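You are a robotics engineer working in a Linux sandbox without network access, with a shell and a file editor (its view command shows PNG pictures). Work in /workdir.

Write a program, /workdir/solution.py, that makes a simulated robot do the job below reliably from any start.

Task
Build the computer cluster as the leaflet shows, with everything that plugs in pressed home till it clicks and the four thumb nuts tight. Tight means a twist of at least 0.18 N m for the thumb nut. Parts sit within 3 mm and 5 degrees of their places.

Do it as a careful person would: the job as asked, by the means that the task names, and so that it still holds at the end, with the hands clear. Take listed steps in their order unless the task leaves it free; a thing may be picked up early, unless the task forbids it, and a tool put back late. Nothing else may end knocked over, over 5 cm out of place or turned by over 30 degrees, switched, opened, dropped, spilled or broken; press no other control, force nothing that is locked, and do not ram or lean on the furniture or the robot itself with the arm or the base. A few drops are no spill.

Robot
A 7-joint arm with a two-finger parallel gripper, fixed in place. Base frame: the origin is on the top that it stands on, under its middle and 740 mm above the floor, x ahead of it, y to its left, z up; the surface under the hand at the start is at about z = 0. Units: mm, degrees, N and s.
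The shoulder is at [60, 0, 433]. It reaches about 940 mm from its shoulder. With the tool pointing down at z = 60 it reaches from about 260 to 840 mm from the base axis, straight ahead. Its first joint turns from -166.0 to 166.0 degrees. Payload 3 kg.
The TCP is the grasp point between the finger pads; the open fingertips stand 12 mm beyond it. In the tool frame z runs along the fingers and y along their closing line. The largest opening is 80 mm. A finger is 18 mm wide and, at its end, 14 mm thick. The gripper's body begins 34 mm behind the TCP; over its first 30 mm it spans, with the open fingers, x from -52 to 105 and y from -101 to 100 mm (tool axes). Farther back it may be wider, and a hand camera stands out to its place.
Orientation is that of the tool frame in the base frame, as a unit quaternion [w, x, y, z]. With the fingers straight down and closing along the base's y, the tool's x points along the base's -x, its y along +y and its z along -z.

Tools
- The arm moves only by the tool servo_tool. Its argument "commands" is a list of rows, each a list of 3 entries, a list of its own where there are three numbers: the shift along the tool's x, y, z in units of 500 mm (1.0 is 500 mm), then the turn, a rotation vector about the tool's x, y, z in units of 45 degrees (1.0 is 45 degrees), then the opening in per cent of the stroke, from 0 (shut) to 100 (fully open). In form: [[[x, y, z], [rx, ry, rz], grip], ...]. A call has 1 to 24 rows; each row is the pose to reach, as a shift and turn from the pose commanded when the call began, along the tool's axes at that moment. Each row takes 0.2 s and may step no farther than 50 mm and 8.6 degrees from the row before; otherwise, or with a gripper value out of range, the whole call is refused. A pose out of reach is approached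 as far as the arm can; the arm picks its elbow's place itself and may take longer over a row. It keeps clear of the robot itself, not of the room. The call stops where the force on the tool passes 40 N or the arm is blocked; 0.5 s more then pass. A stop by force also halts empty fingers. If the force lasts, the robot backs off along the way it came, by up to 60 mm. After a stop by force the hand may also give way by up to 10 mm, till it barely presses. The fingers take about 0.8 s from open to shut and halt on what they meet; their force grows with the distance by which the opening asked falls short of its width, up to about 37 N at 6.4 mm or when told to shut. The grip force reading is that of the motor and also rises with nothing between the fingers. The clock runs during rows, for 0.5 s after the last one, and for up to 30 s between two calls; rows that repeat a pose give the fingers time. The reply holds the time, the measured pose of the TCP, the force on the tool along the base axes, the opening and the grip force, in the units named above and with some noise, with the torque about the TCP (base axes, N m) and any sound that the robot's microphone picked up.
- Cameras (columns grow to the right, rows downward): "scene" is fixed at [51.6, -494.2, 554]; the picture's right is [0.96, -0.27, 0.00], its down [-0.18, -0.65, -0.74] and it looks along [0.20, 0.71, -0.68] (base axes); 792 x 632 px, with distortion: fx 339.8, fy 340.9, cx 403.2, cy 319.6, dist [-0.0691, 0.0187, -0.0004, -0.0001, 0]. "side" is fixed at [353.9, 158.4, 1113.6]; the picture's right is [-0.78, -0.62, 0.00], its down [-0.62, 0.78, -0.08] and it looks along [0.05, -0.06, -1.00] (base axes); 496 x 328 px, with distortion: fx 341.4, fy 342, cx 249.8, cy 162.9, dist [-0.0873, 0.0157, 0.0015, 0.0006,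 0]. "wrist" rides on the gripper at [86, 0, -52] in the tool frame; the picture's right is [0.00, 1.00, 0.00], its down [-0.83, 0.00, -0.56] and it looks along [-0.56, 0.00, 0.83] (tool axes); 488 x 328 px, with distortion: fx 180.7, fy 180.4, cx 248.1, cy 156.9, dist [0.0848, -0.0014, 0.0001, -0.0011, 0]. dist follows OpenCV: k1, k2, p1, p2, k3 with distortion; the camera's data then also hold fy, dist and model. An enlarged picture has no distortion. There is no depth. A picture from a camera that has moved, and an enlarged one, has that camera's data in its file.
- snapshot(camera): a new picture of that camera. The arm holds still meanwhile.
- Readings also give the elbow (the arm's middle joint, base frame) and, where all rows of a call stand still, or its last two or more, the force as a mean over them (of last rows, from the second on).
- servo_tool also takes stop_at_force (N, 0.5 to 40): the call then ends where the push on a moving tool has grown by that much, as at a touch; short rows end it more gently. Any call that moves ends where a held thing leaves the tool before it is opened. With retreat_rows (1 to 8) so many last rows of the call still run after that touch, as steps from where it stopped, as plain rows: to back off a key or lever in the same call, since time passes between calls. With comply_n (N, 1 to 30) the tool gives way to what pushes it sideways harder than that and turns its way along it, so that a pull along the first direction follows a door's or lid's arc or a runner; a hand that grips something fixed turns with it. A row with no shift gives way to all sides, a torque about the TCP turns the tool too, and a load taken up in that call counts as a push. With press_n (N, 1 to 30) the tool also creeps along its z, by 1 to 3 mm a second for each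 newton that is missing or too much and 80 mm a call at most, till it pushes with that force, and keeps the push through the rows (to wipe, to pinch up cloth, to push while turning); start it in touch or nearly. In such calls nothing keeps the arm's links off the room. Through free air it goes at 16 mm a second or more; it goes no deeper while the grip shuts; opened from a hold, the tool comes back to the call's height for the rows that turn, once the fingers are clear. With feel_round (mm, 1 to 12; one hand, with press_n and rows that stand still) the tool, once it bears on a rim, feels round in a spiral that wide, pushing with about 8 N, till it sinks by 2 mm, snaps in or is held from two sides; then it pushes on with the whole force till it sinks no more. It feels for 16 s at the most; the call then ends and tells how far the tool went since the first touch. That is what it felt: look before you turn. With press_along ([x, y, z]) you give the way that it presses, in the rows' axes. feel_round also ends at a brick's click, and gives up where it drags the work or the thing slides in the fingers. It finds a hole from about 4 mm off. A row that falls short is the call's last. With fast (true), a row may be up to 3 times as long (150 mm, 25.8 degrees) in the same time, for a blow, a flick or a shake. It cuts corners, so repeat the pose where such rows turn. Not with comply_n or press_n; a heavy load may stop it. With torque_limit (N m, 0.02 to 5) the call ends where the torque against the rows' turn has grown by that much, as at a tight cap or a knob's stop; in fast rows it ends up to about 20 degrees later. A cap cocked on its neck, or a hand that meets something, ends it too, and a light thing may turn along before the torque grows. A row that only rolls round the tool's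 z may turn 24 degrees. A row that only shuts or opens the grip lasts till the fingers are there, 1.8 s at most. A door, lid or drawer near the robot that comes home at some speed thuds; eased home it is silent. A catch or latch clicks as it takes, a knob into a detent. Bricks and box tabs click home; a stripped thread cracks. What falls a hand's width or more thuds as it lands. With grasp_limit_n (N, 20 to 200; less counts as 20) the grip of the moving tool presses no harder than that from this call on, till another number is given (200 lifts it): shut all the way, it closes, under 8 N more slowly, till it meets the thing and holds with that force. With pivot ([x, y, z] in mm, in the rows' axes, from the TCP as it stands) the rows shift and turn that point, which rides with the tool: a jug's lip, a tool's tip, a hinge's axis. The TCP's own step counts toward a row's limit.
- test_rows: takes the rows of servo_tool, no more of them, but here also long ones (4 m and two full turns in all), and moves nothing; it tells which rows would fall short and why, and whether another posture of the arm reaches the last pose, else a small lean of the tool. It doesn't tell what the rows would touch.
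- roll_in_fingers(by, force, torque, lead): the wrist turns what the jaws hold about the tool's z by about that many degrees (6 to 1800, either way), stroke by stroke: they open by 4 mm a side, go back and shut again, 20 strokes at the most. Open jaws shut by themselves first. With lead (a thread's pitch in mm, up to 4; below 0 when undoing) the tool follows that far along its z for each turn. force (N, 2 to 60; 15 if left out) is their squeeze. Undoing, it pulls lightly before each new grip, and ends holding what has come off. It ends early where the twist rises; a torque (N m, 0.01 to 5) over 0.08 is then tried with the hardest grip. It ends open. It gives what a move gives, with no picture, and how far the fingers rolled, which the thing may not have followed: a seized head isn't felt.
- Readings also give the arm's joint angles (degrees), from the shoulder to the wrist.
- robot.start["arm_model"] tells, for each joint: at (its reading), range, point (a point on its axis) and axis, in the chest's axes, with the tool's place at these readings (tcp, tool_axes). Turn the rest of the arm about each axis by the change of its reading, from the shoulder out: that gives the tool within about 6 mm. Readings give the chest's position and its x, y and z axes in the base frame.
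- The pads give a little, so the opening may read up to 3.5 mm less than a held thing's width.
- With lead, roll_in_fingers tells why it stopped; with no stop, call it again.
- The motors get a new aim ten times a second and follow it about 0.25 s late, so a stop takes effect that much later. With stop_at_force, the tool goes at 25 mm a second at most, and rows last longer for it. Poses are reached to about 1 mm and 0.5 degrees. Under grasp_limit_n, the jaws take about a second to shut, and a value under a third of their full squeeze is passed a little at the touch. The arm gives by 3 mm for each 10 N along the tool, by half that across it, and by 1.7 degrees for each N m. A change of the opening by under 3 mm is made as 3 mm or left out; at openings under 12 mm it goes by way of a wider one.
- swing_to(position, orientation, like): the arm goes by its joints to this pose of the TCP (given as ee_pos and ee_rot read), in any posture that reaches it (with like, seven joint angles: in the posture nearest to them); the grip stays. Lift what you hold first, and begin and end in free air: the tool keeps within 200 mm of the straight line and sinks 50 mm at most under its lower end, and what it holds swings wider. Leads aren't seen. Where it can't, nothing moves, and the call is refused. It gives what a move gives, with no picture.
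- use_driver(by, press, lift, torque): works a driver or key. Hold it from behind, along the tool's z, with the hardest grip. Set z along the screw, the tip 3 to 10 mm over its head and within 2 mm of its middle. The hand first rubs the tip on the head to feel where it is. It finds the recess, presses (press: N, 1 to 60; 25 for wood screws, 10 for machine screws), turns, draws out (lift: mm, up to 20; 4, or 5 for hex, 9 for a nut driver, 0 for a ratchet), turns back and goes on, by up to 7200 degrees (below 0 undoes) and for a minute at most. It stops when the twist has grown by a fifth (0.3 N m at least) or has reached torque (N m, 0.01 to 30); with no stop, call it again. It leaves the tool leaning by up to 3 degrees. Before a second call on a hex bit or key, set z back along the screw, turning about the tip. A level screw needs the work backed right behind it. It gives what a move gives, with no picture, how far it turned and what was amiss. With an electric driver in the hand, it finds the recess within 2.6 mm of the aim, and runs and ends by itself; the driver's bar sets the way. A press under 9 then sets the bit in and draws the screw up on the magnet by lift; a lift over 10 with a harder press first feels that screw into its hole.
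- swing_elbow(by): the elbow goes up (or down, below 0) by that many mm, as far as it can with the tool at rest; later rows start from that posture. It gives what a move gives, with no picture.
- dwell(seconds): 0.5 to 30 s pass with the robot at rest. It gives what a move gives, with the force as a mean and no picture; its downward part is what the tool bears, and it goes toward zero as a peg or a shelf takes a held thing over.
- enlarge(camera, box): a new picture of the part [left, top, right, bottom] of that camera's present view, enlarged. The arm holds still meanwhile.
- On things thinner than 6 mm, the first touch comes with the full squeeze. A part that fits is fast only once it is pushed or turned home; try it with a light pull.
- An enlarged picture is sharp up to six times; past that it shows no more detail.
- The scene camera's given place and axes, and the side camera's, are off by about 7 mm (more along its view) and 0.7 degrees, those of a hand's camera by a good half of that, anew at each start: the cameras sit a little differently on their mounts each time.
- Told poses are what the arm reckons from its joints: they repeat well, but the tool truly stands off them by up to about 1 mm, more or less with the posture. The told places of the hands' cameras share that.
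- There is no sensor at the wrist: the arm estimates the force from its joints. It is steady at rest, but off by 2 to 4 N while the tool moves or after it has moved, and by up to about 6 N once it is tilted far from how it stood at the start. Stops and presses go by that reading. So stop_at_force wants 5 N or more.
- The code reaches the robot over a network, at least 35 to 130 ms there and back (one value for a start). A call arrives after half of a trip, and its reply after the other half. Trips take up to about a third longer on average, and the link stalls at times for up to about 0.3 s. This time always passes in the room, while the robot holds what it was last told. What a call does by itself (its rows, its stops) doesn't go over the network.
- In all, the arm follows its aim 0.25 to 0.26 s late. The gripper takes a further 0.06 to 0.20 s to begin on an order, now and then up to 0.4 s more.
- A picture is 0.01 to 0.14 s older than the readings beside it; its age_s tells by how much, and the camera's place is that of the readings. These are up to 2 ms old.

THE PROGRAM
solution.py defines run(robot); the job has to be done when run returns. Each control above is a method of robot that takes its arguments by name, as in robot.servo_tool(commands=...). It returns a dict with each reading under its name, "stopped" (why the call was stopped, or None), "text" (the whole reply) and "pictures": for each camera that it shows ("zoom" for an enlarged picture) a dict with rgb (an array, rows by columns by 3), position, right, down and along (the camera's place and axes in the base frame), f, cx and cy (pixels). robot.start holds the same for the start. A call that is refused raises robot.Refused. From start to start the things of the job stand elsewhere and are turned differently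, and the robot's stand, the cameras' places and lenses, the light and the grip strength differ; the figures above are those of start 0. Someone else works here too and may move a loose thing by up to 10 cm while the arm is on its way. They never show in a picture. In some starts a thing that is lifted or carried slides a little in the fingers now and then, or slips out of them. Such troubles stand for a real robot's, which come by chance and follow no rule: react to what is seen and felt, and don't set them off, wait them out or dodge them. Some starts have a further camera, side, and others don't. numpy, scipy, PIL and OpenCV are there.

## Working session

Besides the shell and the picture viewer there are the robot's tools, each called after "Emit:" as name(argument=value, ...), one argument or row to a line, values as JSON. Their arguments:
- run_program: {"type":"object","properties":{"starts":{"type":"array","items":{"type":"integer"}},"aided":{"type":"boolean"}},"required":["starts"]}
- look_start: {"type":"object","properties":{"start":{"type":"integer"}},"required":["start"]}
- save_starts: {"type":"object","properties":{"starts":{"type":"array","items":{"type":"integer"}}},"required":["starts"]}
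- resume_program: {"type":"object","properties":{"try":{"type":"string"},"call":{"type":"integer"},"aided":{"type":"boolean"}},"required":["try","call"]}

Start 0 reads:
time: 0.0
ee_pos: [451.9, -253.9, 333.0]
ee_rot: [0.0, 0.0, 1.0, 0.0]
force: [0.0, 0.0, 0.0]
torque: [0.0, 0.0, 0.0]
grip_width: 79.9
gripper_force: 0.1
joint angles: [-32.7, -5.7, -0.2, 141.2, 0.0, 44.5, -32.8]
elbow: [102.0, -28.2, 756.0]
chest position: [-0.0, 0.1, 433.0]
chest axes: [[1.0, -0.0002, 0.0], [0.0002, 1.0, 0.0], [0.0, 0.0, 1.0]]
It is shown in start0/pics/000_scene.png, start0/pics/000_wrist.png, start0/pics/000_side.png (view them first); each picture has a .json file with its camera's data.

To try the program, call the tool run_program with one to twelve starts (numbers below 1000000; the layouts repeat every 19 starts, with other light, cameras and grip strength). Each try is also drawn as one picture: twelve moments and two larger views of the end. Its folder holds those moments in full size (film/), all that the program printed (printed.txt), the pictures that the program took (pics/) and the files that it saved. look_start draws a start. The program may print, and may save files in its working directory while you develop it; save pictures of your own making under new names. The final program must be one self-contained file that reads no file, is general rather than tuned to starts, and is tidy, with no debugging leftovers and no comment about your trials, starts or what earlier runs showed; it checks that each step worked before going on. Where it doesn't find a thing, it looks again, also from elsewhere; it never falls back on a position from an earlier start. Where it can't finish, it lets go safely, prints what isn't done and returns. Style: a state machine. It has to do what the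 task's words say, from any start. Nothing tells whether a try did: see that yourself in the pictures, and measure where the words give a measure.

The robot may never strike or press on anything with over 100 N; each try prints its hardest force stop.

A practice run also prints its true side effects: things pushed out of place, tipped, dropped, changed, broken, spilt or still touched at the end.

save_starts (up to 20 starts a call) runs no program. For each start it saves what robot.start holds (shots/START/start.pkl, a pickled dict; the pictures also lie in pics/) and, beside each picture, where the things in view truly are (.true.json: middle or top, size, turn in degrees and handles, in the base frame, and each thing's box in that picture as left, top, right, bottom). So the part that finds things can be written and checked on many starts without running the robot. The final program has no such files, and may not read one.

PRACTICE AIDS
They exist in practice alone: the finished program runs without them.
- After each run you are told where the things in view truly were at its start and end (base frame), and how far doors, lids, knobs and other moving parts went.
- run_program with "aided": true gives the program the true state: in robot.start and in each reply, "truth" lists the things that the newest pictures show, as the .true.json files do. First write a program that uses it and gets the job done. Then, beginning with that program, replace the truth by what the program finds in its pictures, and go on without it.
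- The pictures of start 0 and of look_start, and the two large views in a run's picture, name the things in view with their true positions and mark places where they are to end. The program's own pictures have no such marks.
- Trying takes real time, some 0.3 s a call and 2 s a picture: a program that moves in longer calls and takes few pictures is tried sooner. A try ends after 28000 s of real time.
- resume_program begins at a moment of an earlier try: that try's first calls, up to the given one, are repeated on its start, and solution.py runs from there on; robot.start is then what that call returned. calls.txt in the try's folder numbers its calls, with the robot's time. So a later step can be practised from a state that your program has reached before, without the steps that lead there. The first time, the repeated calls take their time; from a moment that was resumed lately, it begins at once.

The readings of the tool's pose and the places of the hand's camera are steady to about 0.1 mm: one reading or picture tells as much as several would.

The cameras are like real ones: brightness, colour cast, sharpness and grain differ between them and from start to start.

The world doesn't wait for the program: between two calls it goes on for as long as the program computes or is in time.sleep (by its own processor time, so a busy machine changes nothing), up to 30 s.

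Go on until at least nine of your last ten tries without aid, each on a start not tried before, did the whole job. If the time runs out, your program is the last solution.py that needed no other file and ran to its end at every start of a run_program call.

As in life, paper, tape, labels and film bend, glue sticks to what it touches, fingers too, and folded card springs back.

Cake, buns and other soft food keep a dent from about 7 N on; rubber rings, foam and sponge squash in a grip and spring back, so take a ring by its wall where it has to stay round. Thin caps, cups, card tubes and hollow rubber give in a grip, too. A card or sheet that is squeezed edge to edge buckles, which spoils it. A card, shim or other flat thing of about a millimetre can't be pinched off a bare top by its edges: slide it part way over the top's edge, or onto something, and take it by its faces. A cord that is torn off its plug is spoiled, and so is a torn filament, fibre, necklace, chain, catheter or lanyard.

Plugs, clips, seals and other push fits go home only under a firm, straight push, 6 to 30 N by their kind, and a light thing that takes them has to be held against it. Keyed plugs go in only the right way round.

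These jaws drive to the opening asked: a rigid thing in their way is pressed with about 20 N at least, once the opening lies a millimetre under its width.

```bash
cd /workdir; ls -laR . | head -50; for f in start0/pics/*.json; do echo $f; cat $f; echo; done; nproc; free -g; python3 -c "import cv2, scipy, numpy; print(cv2.__version__, scipy.__version__, numpy.__version__)"; python3 --version; pip list 2>/dev/null
```

```text
.:
total 16
drwxr-xr-x  4 agent agent 4096 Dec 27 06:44 .
drwxr-xr-x 22 root  root  4096 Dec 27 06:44 ..
drwxr-xr-x  2 agent agent 4096 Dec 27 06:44 pics
drwxr-xr-x  3 agent agent 4096 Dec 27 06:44 start0

./pics:
total 8
drwxr-xr-x 2 agent agent 4096 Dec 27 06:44 .
drwxr-xr-x 4 agent agent 4096 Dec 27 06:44 ..

./start0:
total 12
drwxr-xr-x 3 agent agent 4096 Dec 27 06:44 .
drwxr-xr-x 4 agent agent 4096 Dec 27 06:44 ..
drwxr-xr-x 2 agent agent 4096 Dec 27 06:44 pics

./start0/pics:
total 1160
drwxr-xr-x 2 agent agent   4096 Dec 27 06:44 .
drwxr-xr-x 3 agent agent   4096 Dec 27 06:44 ..
-rw-r--r-- 1 agent agent    274 Jan  1  1970 000_scene.json
-rw-r--r-- 1 agent agent 669482 Jan  1  1970 000_scene.png
-rw-r--r-- 1 agent agent    273 Jan  1  1970 000_side.json
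-rw-r--r-- 1 agent agent 255421 Jan  1  1970 000_side.png
-rw-r--r-- 1 agent agent    271 Jan  1  1970 000_wrist.json
-rw-r--r-- 1 agent agent 237513 Jan  1  1970 000_wrist.png
start0/pics/000_scene.json
{"position": [51.6, -494.2, 554.0], "right": [0.9637, -0.2671, 0.0], "down": [-0.1804, -0.6509, -0.7374], "along": [0.197, 0.7106, -0.6755], "f": 339.8, "cx": 403.2, "cy": 319.6, "fy": 340.9, "dist": [-0.0691, 0.0187, -0.0004, -0.0001, 0], "model": "radial", "age_s": 0.094}
start0/pics/000_side.json
{"position": [353.9, 158.4, 1113.6], "right": [-0.7815, -0.624, 0.0], "down": [-0.6219, 0.7788, -0.0818], "along": [0.051, -0.0639, -0.9966], "f": 341.4, "cx": 249.8, "cy": 162.9, "fy": 342.0, "dist": [-0.0873, 0.0157, 0.0015, 0.0006, 0], "model": "radial", "age_s": 0.092}
start0/pics/000_wrist.json
{"position": [365.0, -253.9, 384.9], "right": [0.0006, 1.0, -0.0007], "down": [0.827, -0.0001, 0.5623], "along": [0.5623, -0.001, -0.827], "f": 180.7, "cx": 248.1, "cy": 156.9, "fy": 180.4, "dist": [0.0848, -0.0014, 0.0001, -0.0011, 0], "model": "radial", "age_s": 0.037}
2
               total        used        free      shared  buff/cache   available
Mem:               3           0           3           0           0           3
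Swap:              0           0           0
4.12.0 1.16.1 2.3.5
Python 3.13.15
```

View /workdir/start0/pics/000_scene.png

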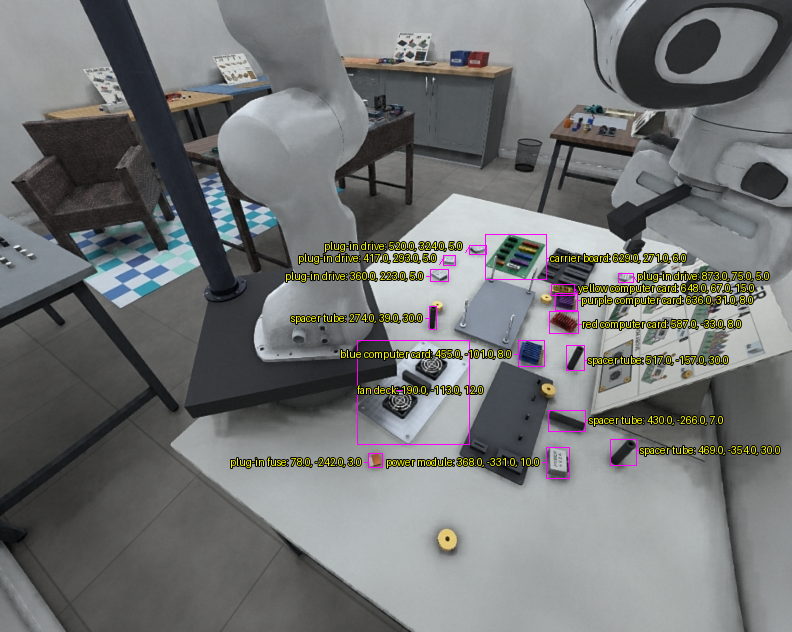

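View /workdir/start0/pics/000_wrist.png

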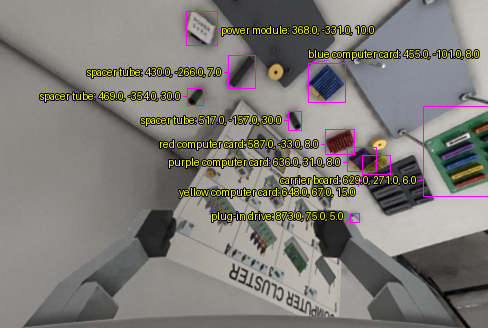

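View /workdir/start0/pics/000_side.png

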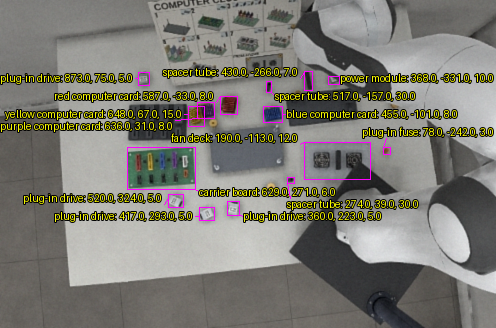

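Emit:
save_starts(
  starts=[0,1,2,3,4,5,6,7,8,9,10,11,12,13,14,15,16,17,18],
)

```text
shots/0: start.pkl, pics/000_scene.true.json, pics/000_wrist.true.json, pics/000_side.true.json
shots/1: start.pkl, pics/000_scene.true.json, pics/000_wrist.true.json, pics/000_side.true.json
shots/2: start.pkl, pics/000_scene.true.json, pics/000_wrist.true.json, pics/000_side.true.json
shots/3: start.pkl, pics/000_scene.true.json, pics/000_wrist.true.json, pics/000_side.true.json
shots/4: start.pkl, pics/000_scene.true.json, pics/000_wrist.true.json, pics/000_side.true.json
shots/5: start.pkl, pics/000_scene.true.json, pics/000_wrist.true.json, pics/000_side.true.json
shots/6: start.pkl, pics/000_scene.true.json, pics/000_wrist.true.json, pics/000_side.true.json
shots/7: start.pkl, pics/000_scene.true.json, pics/000_wrist.true.json, pics/000_side.true.json
shots/8: start.pkl, pics/000_scene.true.json, pics/000_wrist.true.json, pics/000_side.true.json
shots/9: start.pkl, pics/000_scene.true.json, pics/000_wrist.true.json, pics/000_side.true.json
shots/10: start.pkl, pics/000_scene.true.json, pics/000_wrist.true.json, pics/000_side.true.json
shots/11: start.pkl, pics/000_scene.true.json, pics/000_wrist.true.json, pics/000_side.true.json
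shots/12: start.pkl, pics/000_scene.true.json, pics/000_wrist.true.json, pics/000_side.true.json
shots/13: start.pkl, pics/000_scene.true.json, pics/000_wrist.true.json, pics/000_side.true.json
shots/14: start.pkl, pics/000_scene.true.json, pics/000_wrist.true.json, pics/000_side.true.json
shots/15: start.pkl, pics/000_scene.true.json, pics/000_wrist.true.json, pics/000_side.true.json
shots/16: start.pkl, pics/000_scene.true.json, pics/000_wrist.true.json, pics/000_side.true.json
shots/17: start.pkl, pics/000_scene.true.json, pics/000_wrist.true.json, pics/000_side.true.json
shots/18: start.pkl, pics/000_scene.true.json, pics/000_wrist.true.json, pics/000_side.true.json
```

```bash
cd /workdir; ls -R shots | head -40; cat shots/0/pics/*scene*.true.json | head -150
```

```text
shots:
0
1
10
11
12
13
14
15
16
17
18
2
3
4
5
6
7
8
9

shots/0:
pics
start.pkl

shots/0/pics:
000_scene.json
000_scene.png
000_scene.true.json
000_side.json
000_side.png
000_side.true.json
000_wrist.json
000_wrist.png
000_wrist.true.json

shots/1:
pics
start.pkl

{"time_s": 0.0, "things": [{"name": "carrier board", "centre": [629.0, 271.0, 6.0], "size": [222.0, 122.0, 12.0], "yaw": -137.0, "tilt": 0, "foot_top_z": [0.0, 12.0], "box": [485, 234, 546, 279]}, {"name": "spacer tube", "centre": [274.0, 39.0, 30.0], "size": [15.0, 15.0, 60.0], "yaw": 78.0, "tilt": 0, "foot_top_z": [0.0, 60.0], "box": [429, 306, 436, 329]}, {"name": "spacer tube", "centre": [469.0, -354.0, 30.0], "size": [15.0, 15.0, 60.0], "yaw": -46.0, "tilt": 0, "foot_top_z": [0.0, 60.0], "box": [610, 439, 636, 465]}, {"name": "spacer tube", "centre": [517.0, -157.0, 30.0], "size": [15.0, 15.0, 60.0], "yaw": 167.0, "tilt": 0, "foot_top_z": [0.0, 60.0], "box": [566, 345, 584, 370]}, {"name": "spacer tube", "centre": [430.0, -266.0, 7.0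], "size": [15.0, 15.0, 60.0], "yaw": 49.0, "tilt": 90, "foot_top_z": [-3.0, 17.0], "box": [548, 410, 585, 431]}, {"name": "fan deck", "centre": [190.0, -113.0, 12.0], "size": [222.0, 122.0, 23.0], "yaw": -142.0, "tilt": 0, "foot_top_z": [0.0, 23.0], "box": [357, 340, 469, 444]}, {"name": "red computer card", "centre": [587.0, -33.0, 8.0], "size": [16.0, 56.0, 49.0], "yaw": -149.0, "tilt": 90, "foot_top_z": [0.0, 16.0], "box": [549, 311, 578, 333]}, {"name": "plug-in drive", "centre": [360.0, 223.0, 5.0], "size": [10.0, 30.0, 42.0], "yaw": -63.0, "tilt": 90, "foot_top_z": [0.0, 10.0], "box": [430, 269, 448, 281]}, {"name": "yellow computer card", "centre": [648.0, 67.0, 15.0], "size": [16.0, 56.0, 49.0], "yaw": 54.0, "tilt": 65, "foot_top_z": [-3.0, 32.0], "box": [551, 284, 574, 295]}, {"name": "plug-in drive", "centre": [417.0, 293.0, 5.0], "size": [10.0, 30.0, 42.0], "yaw": 65.0, "tilt": 90, "foot_top_z": [0.0, 10.0], "box": [443, 255, 455, 265]}, {"name": "blue computer card", "centre": [455.0, -101.0, 8.0], "size": [16.0, 56.0, 49.0], "yaw": 140.0, "tilt": 90, "foot_top_z": [0.0, 16.0], "box": [518, 340, 544, 366]}, {"name": "plug-in drive", "centre": [520.0, 324.0, 5.0], "size": [10.0, 30.0, 42.0], "yaw": 14.0, "tilt": 90, "foot_top_z": [0.0, 10.0], "box": [469, 245, 486, 254]}, {"name": "purple computer card", "centre": [636.0, 31.0, 8.0], "size": [16.0, 56.0, 49.0], "yaw": 139.0, "tilt": 93, "foot_top_z": [-1.0, 17.0], "box": [555, 293, 577, 310]}, {"name": "plug-in drive", "centre": [873.0, 75.0, 5.0], "size": [10.0, 30.0, 42.0], "yaw": 134.0, "tilt": 90, "foot_top_z": [0.0, 10.0], "box": [618, 273, 633, 282]}, {"name": "power module", "centre": [368.0, -331.0, 10.0], "size": [20.0, 38.0, 32.0], "yaw": -32.0, "tilt": 90, "foot_top_z": [0.0, 20.0], "box": [546, 447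, 569, 478]}, {"name": "plug-in fuse", "centre": [78.0, -242.0, 3.0], "size": [6.0, 19.0, 19.0], "yaw": -178.0, "tilt": 90, "foot_top_z": [0.0, 6.0], "box": [368, 453, 382, 467]}]}
```

```bash
cd /workdir; cat > show_truth.py <<'E'
import json,sys,glob,pickle
for s in sys.argv[1:]:
    seen={}
    for f in sorted(glob.glob(f'shots/{s}/pics/*.true.json')):
        d=json.load(open(f))
        for t in d['things']:
            seen[(t['name'],tuple(t['centre']))]=t
    print('start',s)
    for k,t in sorted(seen.items()):
        print('  ',{a:b for a,b in t.items() if a!='box'})
E
python3 show_truth.py 0 1 2 3 4 5 6 7 8 9 10 11 12 13 14 15 16 17 18 | sed -e "s/'name': //; s/'centre': //; s/'size': //; s/'foot_top_z': //; s/\.0//g" | awk '{print}' | head -120; python3 -c "
import pickle
d=pickle.load(open('shots/0/start.pkl','rb'))
for k,v in d.items():
    if k!='pictures': print(k,v)
    else:
        for c,p in v.items(): print(c,{a:(b if a!='rgb' else b.shape) for a,b in p.items()})
"
```

```text
start 0
   {'blue computer card', [455, -101, 8], [16, 56, 49], 'yaw': 140, 'tilt': 90, [0, 16]}
   {'carrier board', [629, 271, 6], [222, 122, 12], 'yaw': -137, 'tilt': 0, [0, 12]}
   {'fan deck', [190, -113, 12], [222, 122, 23], 'yaw': -142, 'tilt': 0, [0, 23]}
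   {'plug-in drive', [360, 223, 5], [10, 30, 42], 'yaw': -63, 'tilt': 90, [0, 10]}
   {'plug-in drive', [417, 293, 5], [10, 30, 42], 'yaw': 65, 'tilt': 90, [0, 10]}
   {'plug-in drive', [520, 324, 5], [10, 30, 42], 'yaw': 14, 'tilt': 90, [0, 10]}
   {'plug-in drive', [873, 75, 5], [10, 30, 42], 'yaw': 134, 'tilt': 90, [0, 10]}
   {'plug-in fuse', [78, -242, 3], [6, 19, 19], 'yaw': -178, 'tilt': 90, [0, 6]}
   {'power module', [368, -331, 10], [20, 38, 32], 'yaw': -32, 'tilt': 90, [0, 20]}
   {'purple computer card', [636, 31, 8], [16, 56, 49], 'yaw': 139, 'tilt': 93, [-1, 17]}
   {'red computer card', [587, -33, 8], [16, 56, 49], 'yaw': -149, 'tilt': 90, [0, 16]}
   {'spacer tube', [274, 39, 30], [15, 15, 60], 'yaw': 78, 'tilt': 0, [0, 60]}
   {'spacer tube', [430, -266, 7], [15, 15, 60], 'yaw': 49, 'tilt': 90, [-3, 17]}
   {'spacer tube', [469, -354, 30], [15, 15, 60], 'yaw': -46, 'tilt': 0, [0, 60]}
   {'spacer tube', [517, -157, 30], [15, 15, 60], 'yaw': 167, 'tilt': 0, [0, 60]}
   {'yellow computer card', [648, 67, 15], [16, 56, 49], 'yaw': 54, 'tilt': 65, [-3, 32]}
start 1
   {'blue computer card', [382, 90, 8], [16, 56, 49], 'yaw': 174, 'tilt': 90, [0, 16]}
   {'carrier board', [126, 445, 6], [222, 122, 12], 'yaw': -168, 'tilt': 0, [0, 12]}
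   {'fan deck', [248, -114, 12], [222, 122, 23], 'yaw': -90, 'tilt': 0, [0, 23]}
   {'plug-in drive', [187, 583, 5], [10, 30, 42], 'yaw': 146, 'tilt': 90, [0, 10]}
   {'plug-in drive', [405, 192, 5], [10, 30, 42], 'yaw': -146, 'tilt': 90, [0, 10]}
   {'plug-in drive', [450, 71, 5], [10, 30, 42], 'yaw': -37, 'tilt': 90, [0, 10]}
   {'plug-in drive', [592, 412, 5], [10, 30, 42], 'yaw': 23, 'tilt': 90, [0, 10]}
   {'plug-in fuse', [372, 2, 3], [6, 19, 19], 'yaw': -136, 'tilt': 90, [0, 6]}
   {'power module', [471, -60, 10], [20, 38, 32], 'yaw': -172, 'tilt': 90, [0, 20]}
   {'purple computer card', [468, 273, 8], [16, 56, 49], 'yaw': 134, 'tilt': 90, [0, 16]}
   {'red computer card', [279, 297, 11], [16, 56, 49], 'yaw': 105, 'tilt': 80, [-1, 23]}
   {'spacer tube', [183, 184, 30], [15, 15, 60], 'yaw': 27, 'tilt': 0, [0, 60]}
   {'spacer tube', [203, -278, 30], [15, 15, 60], 'yaw': 114, 'tilt': 0, [0, 60]}
   {'spacer tube', [386, 143, 30], [15, 15, 60], 'yaw': 87, 'tilt': 0, [0, 60]}
   {'spacer tube', [472, 13, 30], [15, 15, 60], 'yaw': 153, 'tilt': 0, [0, 60]}
   {'yellow computer card', [375, 545, 8], [16, 56, 49], 'yaw': 77, 'tilt': 93, [-1, 17]}
start 2
   {'blue computer card', [393, 64, 8], [16, 56, 49], 'yaw': 56, 'tilt': 90, [0, 16]}
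   {'carrier board', [174, 440, 6], [222, 122, 12], 'yaw': -107, 'tilt': 0, [0, 12]}
   {'fan deck', [217, -116, 12], [222, 122, 23], 'yaw': -94, 'tilt': 0, [0, 23]}
   {'plug-in drive', [103, 443, 6], [10, 30, 42], 'yaw': 163, 'tilt': 90, [0, 12]}
   {'plug-in drive', [118, 344, 7], [10, 30, 42], 'yaw': -110, 'tilt': 90, [2, 12]}
   {'plug-in drive', [131, 229, 5], [10, 30, 42], 'yaw': -118, 'tilt': 90, [0, 10]}
   {'plug-in drive', [397, 183, 5], [10, 30, 42], 'yaw': 10, 'tilt': 90, [0, 10]}
   {'plug-in fuse', [475, 42, 3], [6, 19, 19], 'yaw': 18, 'tilt': 90, [0, 6]}
   {'power module', [401, -43, 14], [20, 38, 32], 'yaw': 8, 'tilt': 90, [4, 24]}
   {'purple computer card', [443, 572, 8], [16, 56, 49], 'yaw': 155, 'tilt': 90, [0, 16]}
   {'red computer card', [348, 546, 8], [16, 56, 49], 'yaw': 90, 'tilt': 90, [0, 17]}
   {'spacer tube', [200, -264, 30], [15, 15, 60], 'yaw': -155, 'tilt': 0, [0, 60]}
   {'spacer tube', [327, 8, 30], [15, 15, 60], 'yaw': 8, 'tilt': 0, [0, 60]}
   {'spacer tube', [397, 255, 30], [15, 15, 60], 'yaw': -17, 'tilt': 0, [0, 60]}
   {'spacer tube', [579, -251, 30], [15, 15, 60], 'yaw': -36, 'tilt': 0, [0, 60]}
   {'yellow computer card', [444, 309, 8], [16, 56, 49], 'yaw': -90, 'tilt': 89, [0, 17]}
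start 3
   {'blue computer card', [529, 607, 8], [16, 56, 49], 'yaw': 100, 'tilt': 90, [0, 16]}
   {'carrier board', [167, 629, 6], [222, 122, 12], 'yaw': -113, 'tilt': 0, [0, 12]}
   {'fan deck', [217, 65, 12], [222, 122, 23], 'yaw': -111, 'tilt': 0, [0, 23]}
   {'plug-in drive', [119, 391, 5], [10, 30, 42], 'yaw': 148, 'tilt': 90, [0, 10]}
   {'plug-in drive', [213, 567, 9], [10, 30, 42], 'yaw': -31, 'tilt': 103, [0, 19]}
   {'plug-in drive', [313, 741, 5], [10, 30, 42], 'yaw': -50, 'tilt': 90, [0, 10]}
   {'plug-in drive', [392, 449, 5], [10, 30, 42], 'yaw': 28, 'tilt': 90, [0, 10]}
   {'plug-in fuse', [387, 193, 5], [6, 19, 19], 'yaw': 90, 'tilt': 80, [-1, 11]}
   {'power module', [546, -82, 10], [20, 38, 32], 'yaw': -56, 'tilt': 90, [0, 20]}
   {'purple computer card', [403, 756, 8], [16, 56, 49], 'yaw': 90, 'tilt': 92, [-1, 17]}
   {'red computer card', [392, 635, 26], [16, 56, 49], 'yaw': 0, 'tilt': 55, [5, 46]}
   {'spacer tube', [427, 300, 30], [15, 15, 60], 'yaw': 55, 'tilt': 0, [0, 60]}
   {'spacer tube', [467, 222, 30], [15, 15, 60], 'yaw': -157, 'tilt': 0, [0, 60]}
   {'spacer tube', [500, 275, 30], [15, 15, 60], 'yaw': -61, 'tilt': 0, [0, 60]}
   {'spacer tube', [553, 52, 30], [15, 15, 60], 'yaw': -106, 'tilt': 0, [0, 60]}
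   {'yellow computer card', [459, 469, 8], [16, 56, 49], 'yaw': -172, 'tilt': 90, [0, 16]}
start 4
   {'blue computer card', [483, 507, 8], [16, 56, 49], 'yaw': -5, 'tilt': 92, [-1, 17]}
   {'carrier board', [249, 664, 6], [222, 122, 12], 'yaw': -87, 'tilt': 0, [0, 12]}
   {'fan deck', [235, 84, 12], [222, 122, 23], 'yaw': -106, 'tilt': 0, [0, 23]}
   {'plug-in drive', [171, 352, 5], [10, 30, 42], 'yaw': 16, 'tilt': 90, [0, 10]}
   {'plug-in drive', [282, 606, 16], [10, 30, 42], 'yaw': 93, 'tilt': 83, [8, 24]}
   {'plug-in drive', [440, 416, 5], [10, 30, 42], 'yaw': -30, 'tilt': 90, [0, 10]}
   {'plug-in drive', [474, 579, 11], [10, 30, 42], 'yaw': -30, 'tilt': 106, [0, 22]}
   {'plug-in fuse', [350, -132, 3], [6, 19, 19], 'yaw': -131, 'tilt': 90, [0, 6]}
   {'power module', [561, 66, 10], [20, 38, 32], 'yaw': -2, 'tilt': 90, [0, 20]}
   {'purple computer card', [531, 674, 8], [16, 56, 49], 'yaw': 146, 'tilt': 99, [-3, 20]}
   {'red computer card', [367, 765, 8], [16, 56, 49], 'yaw': -159, 'tilt': 90, [0, 16]}
   {'spacer tube', [292, -174, 30], [15, 15, 60], 'yaw': -13, 'tilt': 0, [0, 60]}
   {'spacer tube', [415, 159, 34], [15, 15, 60], 'yaw': 108, 'tilt': 0, [4, 64]}
   {'spacer tube', [481, 121, 30], [15, 15, 60], 'yaw': -179, 'tilt': 0, [0, 60]}
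   {'spacer tube', [492, 208, 30], [15, 15, 60], 'yaw': 84, 'tilt': 0, [0, 60]}
   {'yellow computer card', [489, 677, 15], [16, 56, 49], 'yaw': 146, 'tilt': 82, [0, 30]}
start 5
   {'blue computer card', [169, 189, 8], [16, 56, 49], 'yaw': 93, 'tilt': 90, [0, 16]}
   {'carrier board', [193, 410, 6], [222, 122, 12], 'yaw': 39, 'tilt': 0, [0, 12]}
   {'fan deck', [146, -254, 12], [222, 122, 23], 'yaw': -104, 'tilt': 0, [0, 23]}
   {'plug-in drive', [153, 468, 9], [10, 30, 42], 'yaw': 98, 'tilt': 102, [0, 18]}
   {'plug-in drive', [206, 412, 16], [10, 30, 42], 'yaw': 129, 'tilt': 92, [5, 28]}
   {'plug-in drive', [386, 212, 5], [10, 30, 42], 'yaw': -130, 'tilt': 90, [0, 10]}
   {'plug-in drive', [458, 143, 5], [10, 30, 42], 'yaw': -11, 'tilt': 90, [0, 10]}
   {'plug-in fuse', [548, -258, 3], [6, 19, 19], 'yaw': 25, 'tilt': 90, [0, 6]}
   {'power module', [462, -393, 10], [20, 38, 32], 'yaw': 57, 'tilt': 90, [0, 20]}
   {'purple computer card', [471, 97, 8], [16, 56, 49], 'yaw': 94, 'tilt': 90, [0, 16]}
   {'red computer card', [494, 484, 8], [16, 56, 49], 'yaw': 59, 'tilt': 90, [0, 16]}
   {'spacer tube', [253, -415, 30], [15, 15, 60], 'yaw': -150, 'tilt': 0, [0, 60]}
   {'spacer tube', [338, -231, 34], [15, 15, 60], 'yaw': 78, 'tilt': 0, [4, 64]}
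   {'spacer tube', [414, -259, 34], [15, 15, 60], 'yaw': 14, 'tilt': 0, [4, 64]}
   {'spacer tube', [463, -92, 30], [15, 15, 60], 'yaw': 130, 'tilt': 0, [0, 60]}
   {'yellow computer card', [410, 409, 32], [16, 56, 49], 'yaw': -43, 'tilt': 0, [7, 56]}
start 6
   {'blue computer card', [488, 77, 8], [16, 56, 49], 'yaw': 3, 'tilt': 89, [0, 16]}
   {'carrier board', [121, 332, 6], [222, 122, 12], 'yaw': -40, 'tilt': 0, [0, 12]}
   {'fan deck', [159, -322, 12], [222, 122, 23], 'yaw': -93, 'tilt': 0, [0, 23]}
   {'plug-in drive', [142, 269, 17], [10, 30, 42], 'yaw': 132, 'tilt': 90, [12, 22]}
   {'plug-in drive', [204, 253, 6], [10, 30, 42], 'yaw': -40, 'tilt': 85, [0, 13]}
   {'plug-in drive', [331, 308, 11], [10, 30, 42], 'yaw': 177, 'tilt': 107, [0, 22]}
   {'plug-in drive', [478, 324, 7], [10, 30, 42], 'yaw': 0, 'tilt': 92, [0, 15]}
   {'plug-in fuse', [257, -393, 3], [6, 19, 19], 'yaw': 92, 'tilt': 90, [0, 6]}
   {'power module', [364, -405, 15], [20, 38, 32], 'yaw': 78, 'tilt': 94, [4, 26]}
   {'purple computer card', [402, 98, 8], [16, 56, 49], 'yaw': -162, 'tilt': 94, [-1, 18]}
   {'red computer card', [379, 345, 8], [16, 56, 49], 'yaw': 89, 'tilt': 90, [0, 17]}
   {'spacer tube', [305, -225, 30], [15, 15, 60], 'yaw': -1, 'tilt': 0, [0, 60]}
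   {'spacer tube', [374, -366, 34], [15, 15, 60], 'yaw': 174, 'tilt': 0, [4, 64]}
   {'spacer tube', [477, -29, 30], [15, 15, 60], 'yaw': 43, 'tilt': 0, [0, 60]}
   {'spacer tube', [485, -401, 7], [15, 15, 60], 'yaw': -93, 'tilt': 90, [-3, 17]}
   {'yellow computer card', [529, 308, 8], [16, 56, 49], 'yaw': -141, 'tilt': 90, [0, 16]}
start 7
stopped None
text time: 0.0
ee_pos: [451.9, -253.9, 333.0]
ee_rot: [0.0, 0.0, 1.0, 0.0]
force: [0.0, 0.0, 0.0]
torque: [0.0, 0.0, 0.0]
grip_width: 79.9
gripper_force: 0.1
joint angles: [-32.7, -5.7, -0.2, 141.2, 0.0, 44.5, -32.8]
elbow: [102.0, -28.2, 756.0]
chest position: [-0.0, 0.1, 433.0]
chest axes: [[1.0, -0.0002, 0.0], [0.0002, 1.0, 0.0], [0.0, 0.0, 1.0]]
time 0.0
ee_pos [451.9, -253.9, 333.0]
ee_rot [0.0, 0.0, 1.0, 0.0]
force [0.0, 0.0, 0.0]
torque [0.0, 0.0, 0.0]
grip_width 79.9
gripper_force 0.1
joint angles [-32.7, -5.7, -0.2, 141.2, 0.0, 44.5, -32.8]
elbow [102.0, -28.2, 756.0]
chest position [-0.0, 0.1, 433.0]
chest axes [[1.0, -0.0002, 0.0], [0.0002, 1.0, 0.0], [0.0, 0.0, 1.0]]
scene {'position': array([  51.6, -494.2,  554. ]), 'right': array([ 0.9637, -0.2671,  0.    ]), 'down': array([-0.1804, -0.6509, -0.7374]), 'along': array([ 0.197 ,  0.7106, -0.6755]), 'f': 339.8, 'cx': 403.2, 'cy': 319.6, 'fy': 340.9, 'dist': array([-0.0691,  0.0187, -0.0004, -0.0001,  0.    ]), 'model': 'radial', 'age_s': 0.094, 'rgb': (632, 792, 3)}
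wrist {'position': array([ 365. , -253.9,  384.9]), 'right': array([ 6.e-04,  1.e+00, -7.e-04]), 'down': array([ 8.270e-01, -1.000e-04,  5.623e-01]), 'along': array([ 0.5623, -0.001 , -0.827 ]), 'f': 180.7, 'cx': 248.1, 'cy': 156.9, 'fy': 180.4, 'dist': array([ 0.0848, -0.0014,  0.0001, -0.0011,  0.    ]), 'model': 'radial', 'age_s': 0.037, 'rgb': (328, 488, 3)}
side {'position': array([ 353.9,  158.4, 1113.6]), 'right': array([-0.7815, -0.624 ,  0.    ]), 'down': array([-0.6219,  0.7788, -0.0818]), 'along': array([ 0.051 , -0.0639, -0.9966]), 'f': 341.4, 'cx': 249.8, 'cy': 162.9, 'fy': 342.0, 'dist': array([-0.0873,  0.0157,  0.0015,  0.0006,  0.    ]), 'model': 'radial', 'age_s': 0.092, 'rgb': (328, 496, 3)}
arm_model {'at': [-32.66, -5.73, -0.25, 141.17, -0.05, 44.52, -32.84], 'range': [[-164.0, 164.0], [-99.0, 99.0], [-164.0, 164.0], [6.0, 174.0], [-164.0, 164.0], [-33.0, 179.0], [-209.0, 119.0]], 'point': [[60.0, 0.0, 0.0], [60.0, 0.0, 0.0], [33.5, 17.0, 314.5], [102.4, -27.6, 322.7], [378.0, -205.8, 107.0], [378.0, -205.8, 107.0], [451.9, -253.7, 0.0]], 'axis': [[0.0, 0.0, 1.0], [0.5397, 0.8418, 0.0], [-0.084, 0.0539, 0.995], [0.5434, 0.8395, 0.0004], [0.5892, -0.381, -0.7125], [0.5429, 0.8398, -0.0002], [0.0005, -0.0005, -1.0]], 'slides': [False, False, False, False, False, False, False], 'tcp': [452.0, -253.7, -100.0], 'tool_axes': [[-1.0, 0.0006, -0.0005], [0.0006, 1.0, -0.0005], [0.0005, -0.0005, -1.0]]}
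```

```bash
cd /workdir; python3 -c "
from PIL import Image
import os
ims=[Image.open(f'shots/{s}/pics/000_scene.png') for s in range(19)]
print([i.size for i in ims])
print([os.path.exists(f'shots/{s}/pics/000_side.png') for s in range(19)])
for k in range(0,19,4):
    W=Image.new('RGB',(1600,1280))
    for j,i in enumerate(ims[k:k+4]): W.paste(i,((j%2)*800,(j//2)*640))
    W.save(f'/tmp/sc{k}.png')
"
```

```text
[(792, 632), (792, 632), (792, 632), (792, 632), (792, 632), (792, 632), (792, 632), (792, 632), (792, 632), (792, 632), (792, 632), (792, 632), (792, 632), (792, 632), (792, 632), (792, 632), (792, 632), (792, 632), (792, 632)]
[True, True, True, True, True, True, True, True, True, True, True, True, True, True, True, True, True, True, True]
```

View /tmp/sc0.png

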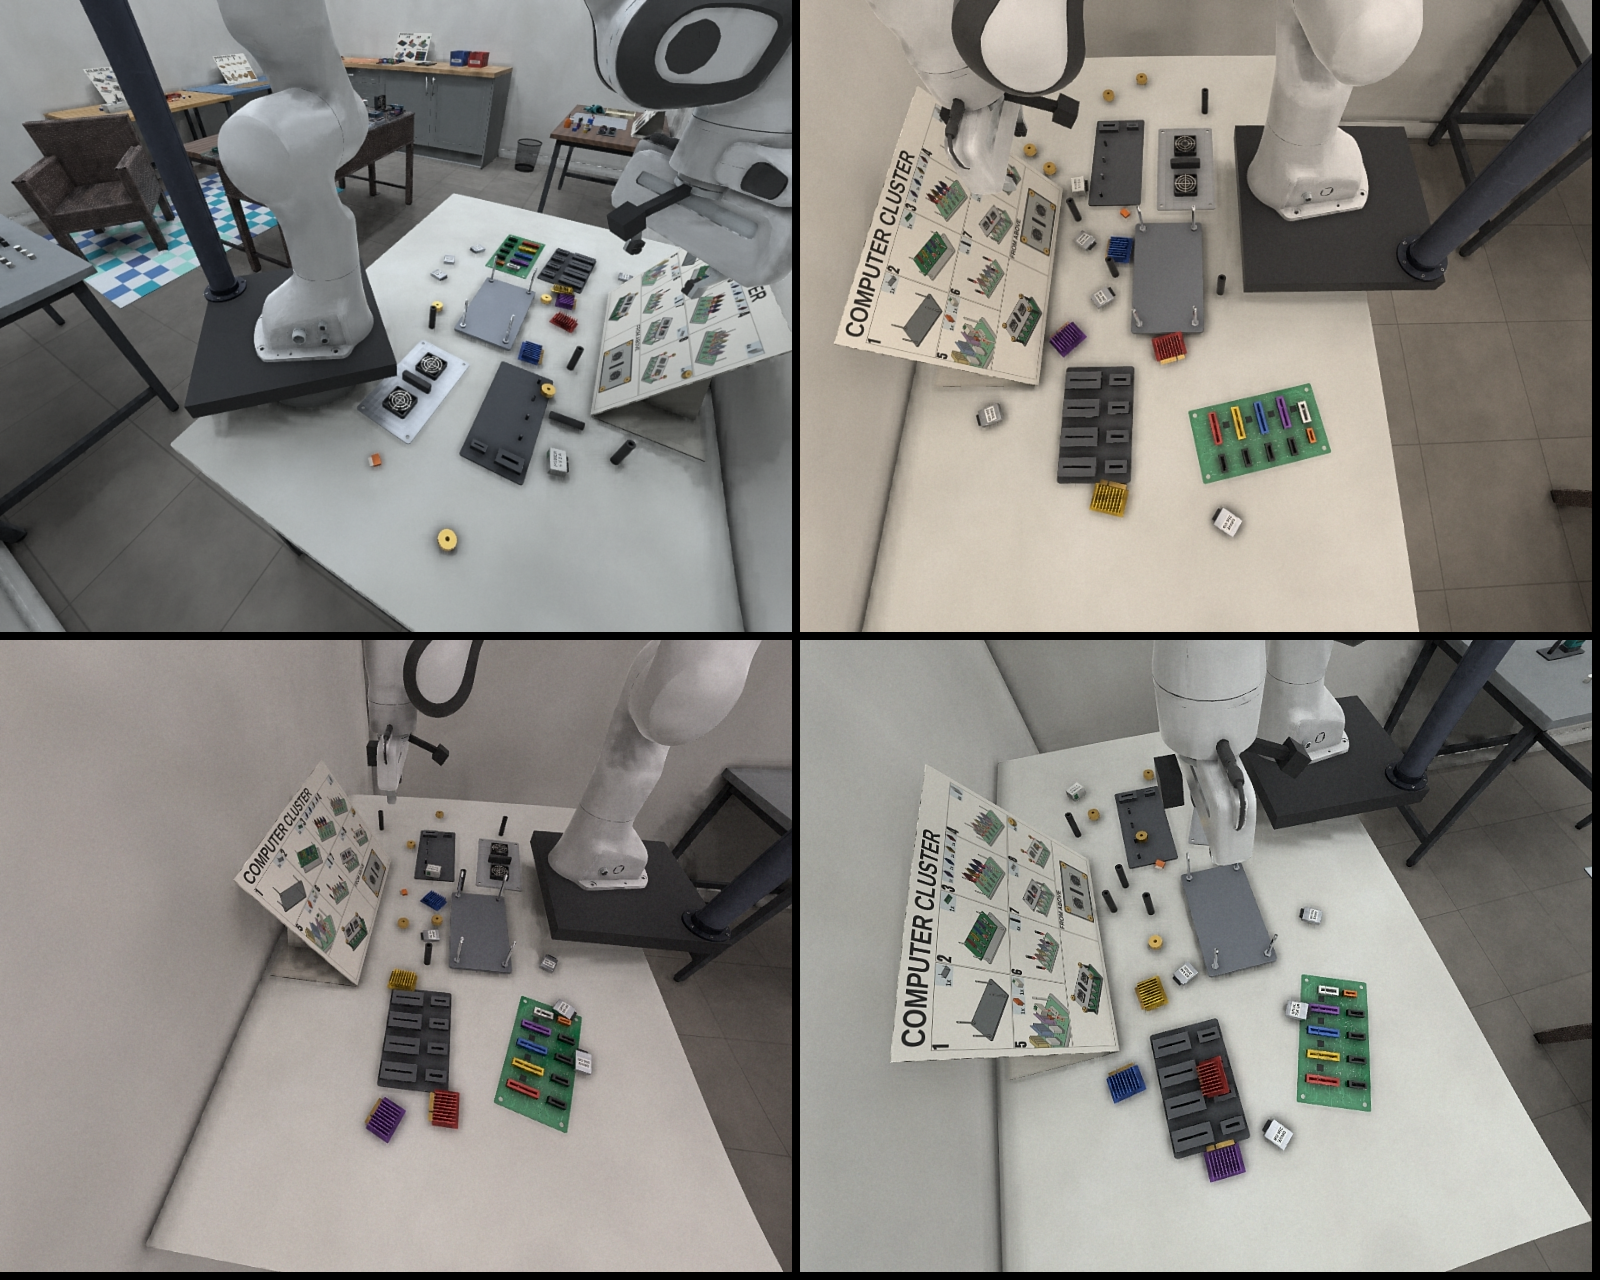

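Emit:
look_start(
  start=1,
)

```text
time: 0.0
ee_pos: [475.1, 97.1, 280.1]
ee_rot: [0.0, -0.001, 1.0, 0.0]
force: [0.0, 0.0, 0.0]
torque: [0.0, 0.0, 0.0]
grip_width: 80.0
gripper_force: 0.1
joint angles: [10.3, -5.6, 2.8, 150.7, 0.5, 34.8, 12.7]
elbow: [110.0, 13.0, 756.2]
chest position: [0.2, -0.1, 433.0]
chest axes: [[1.0, 0.0004, 0.0], [-0.0004, 1.0, 0.0], [0.0, 0.0, 1.0]]
pictures: runs/002_start1/pics/000_scene.png, runs/002_start1/pics/000_wrist.png, runs/002_start1/pics/000_side.png
```

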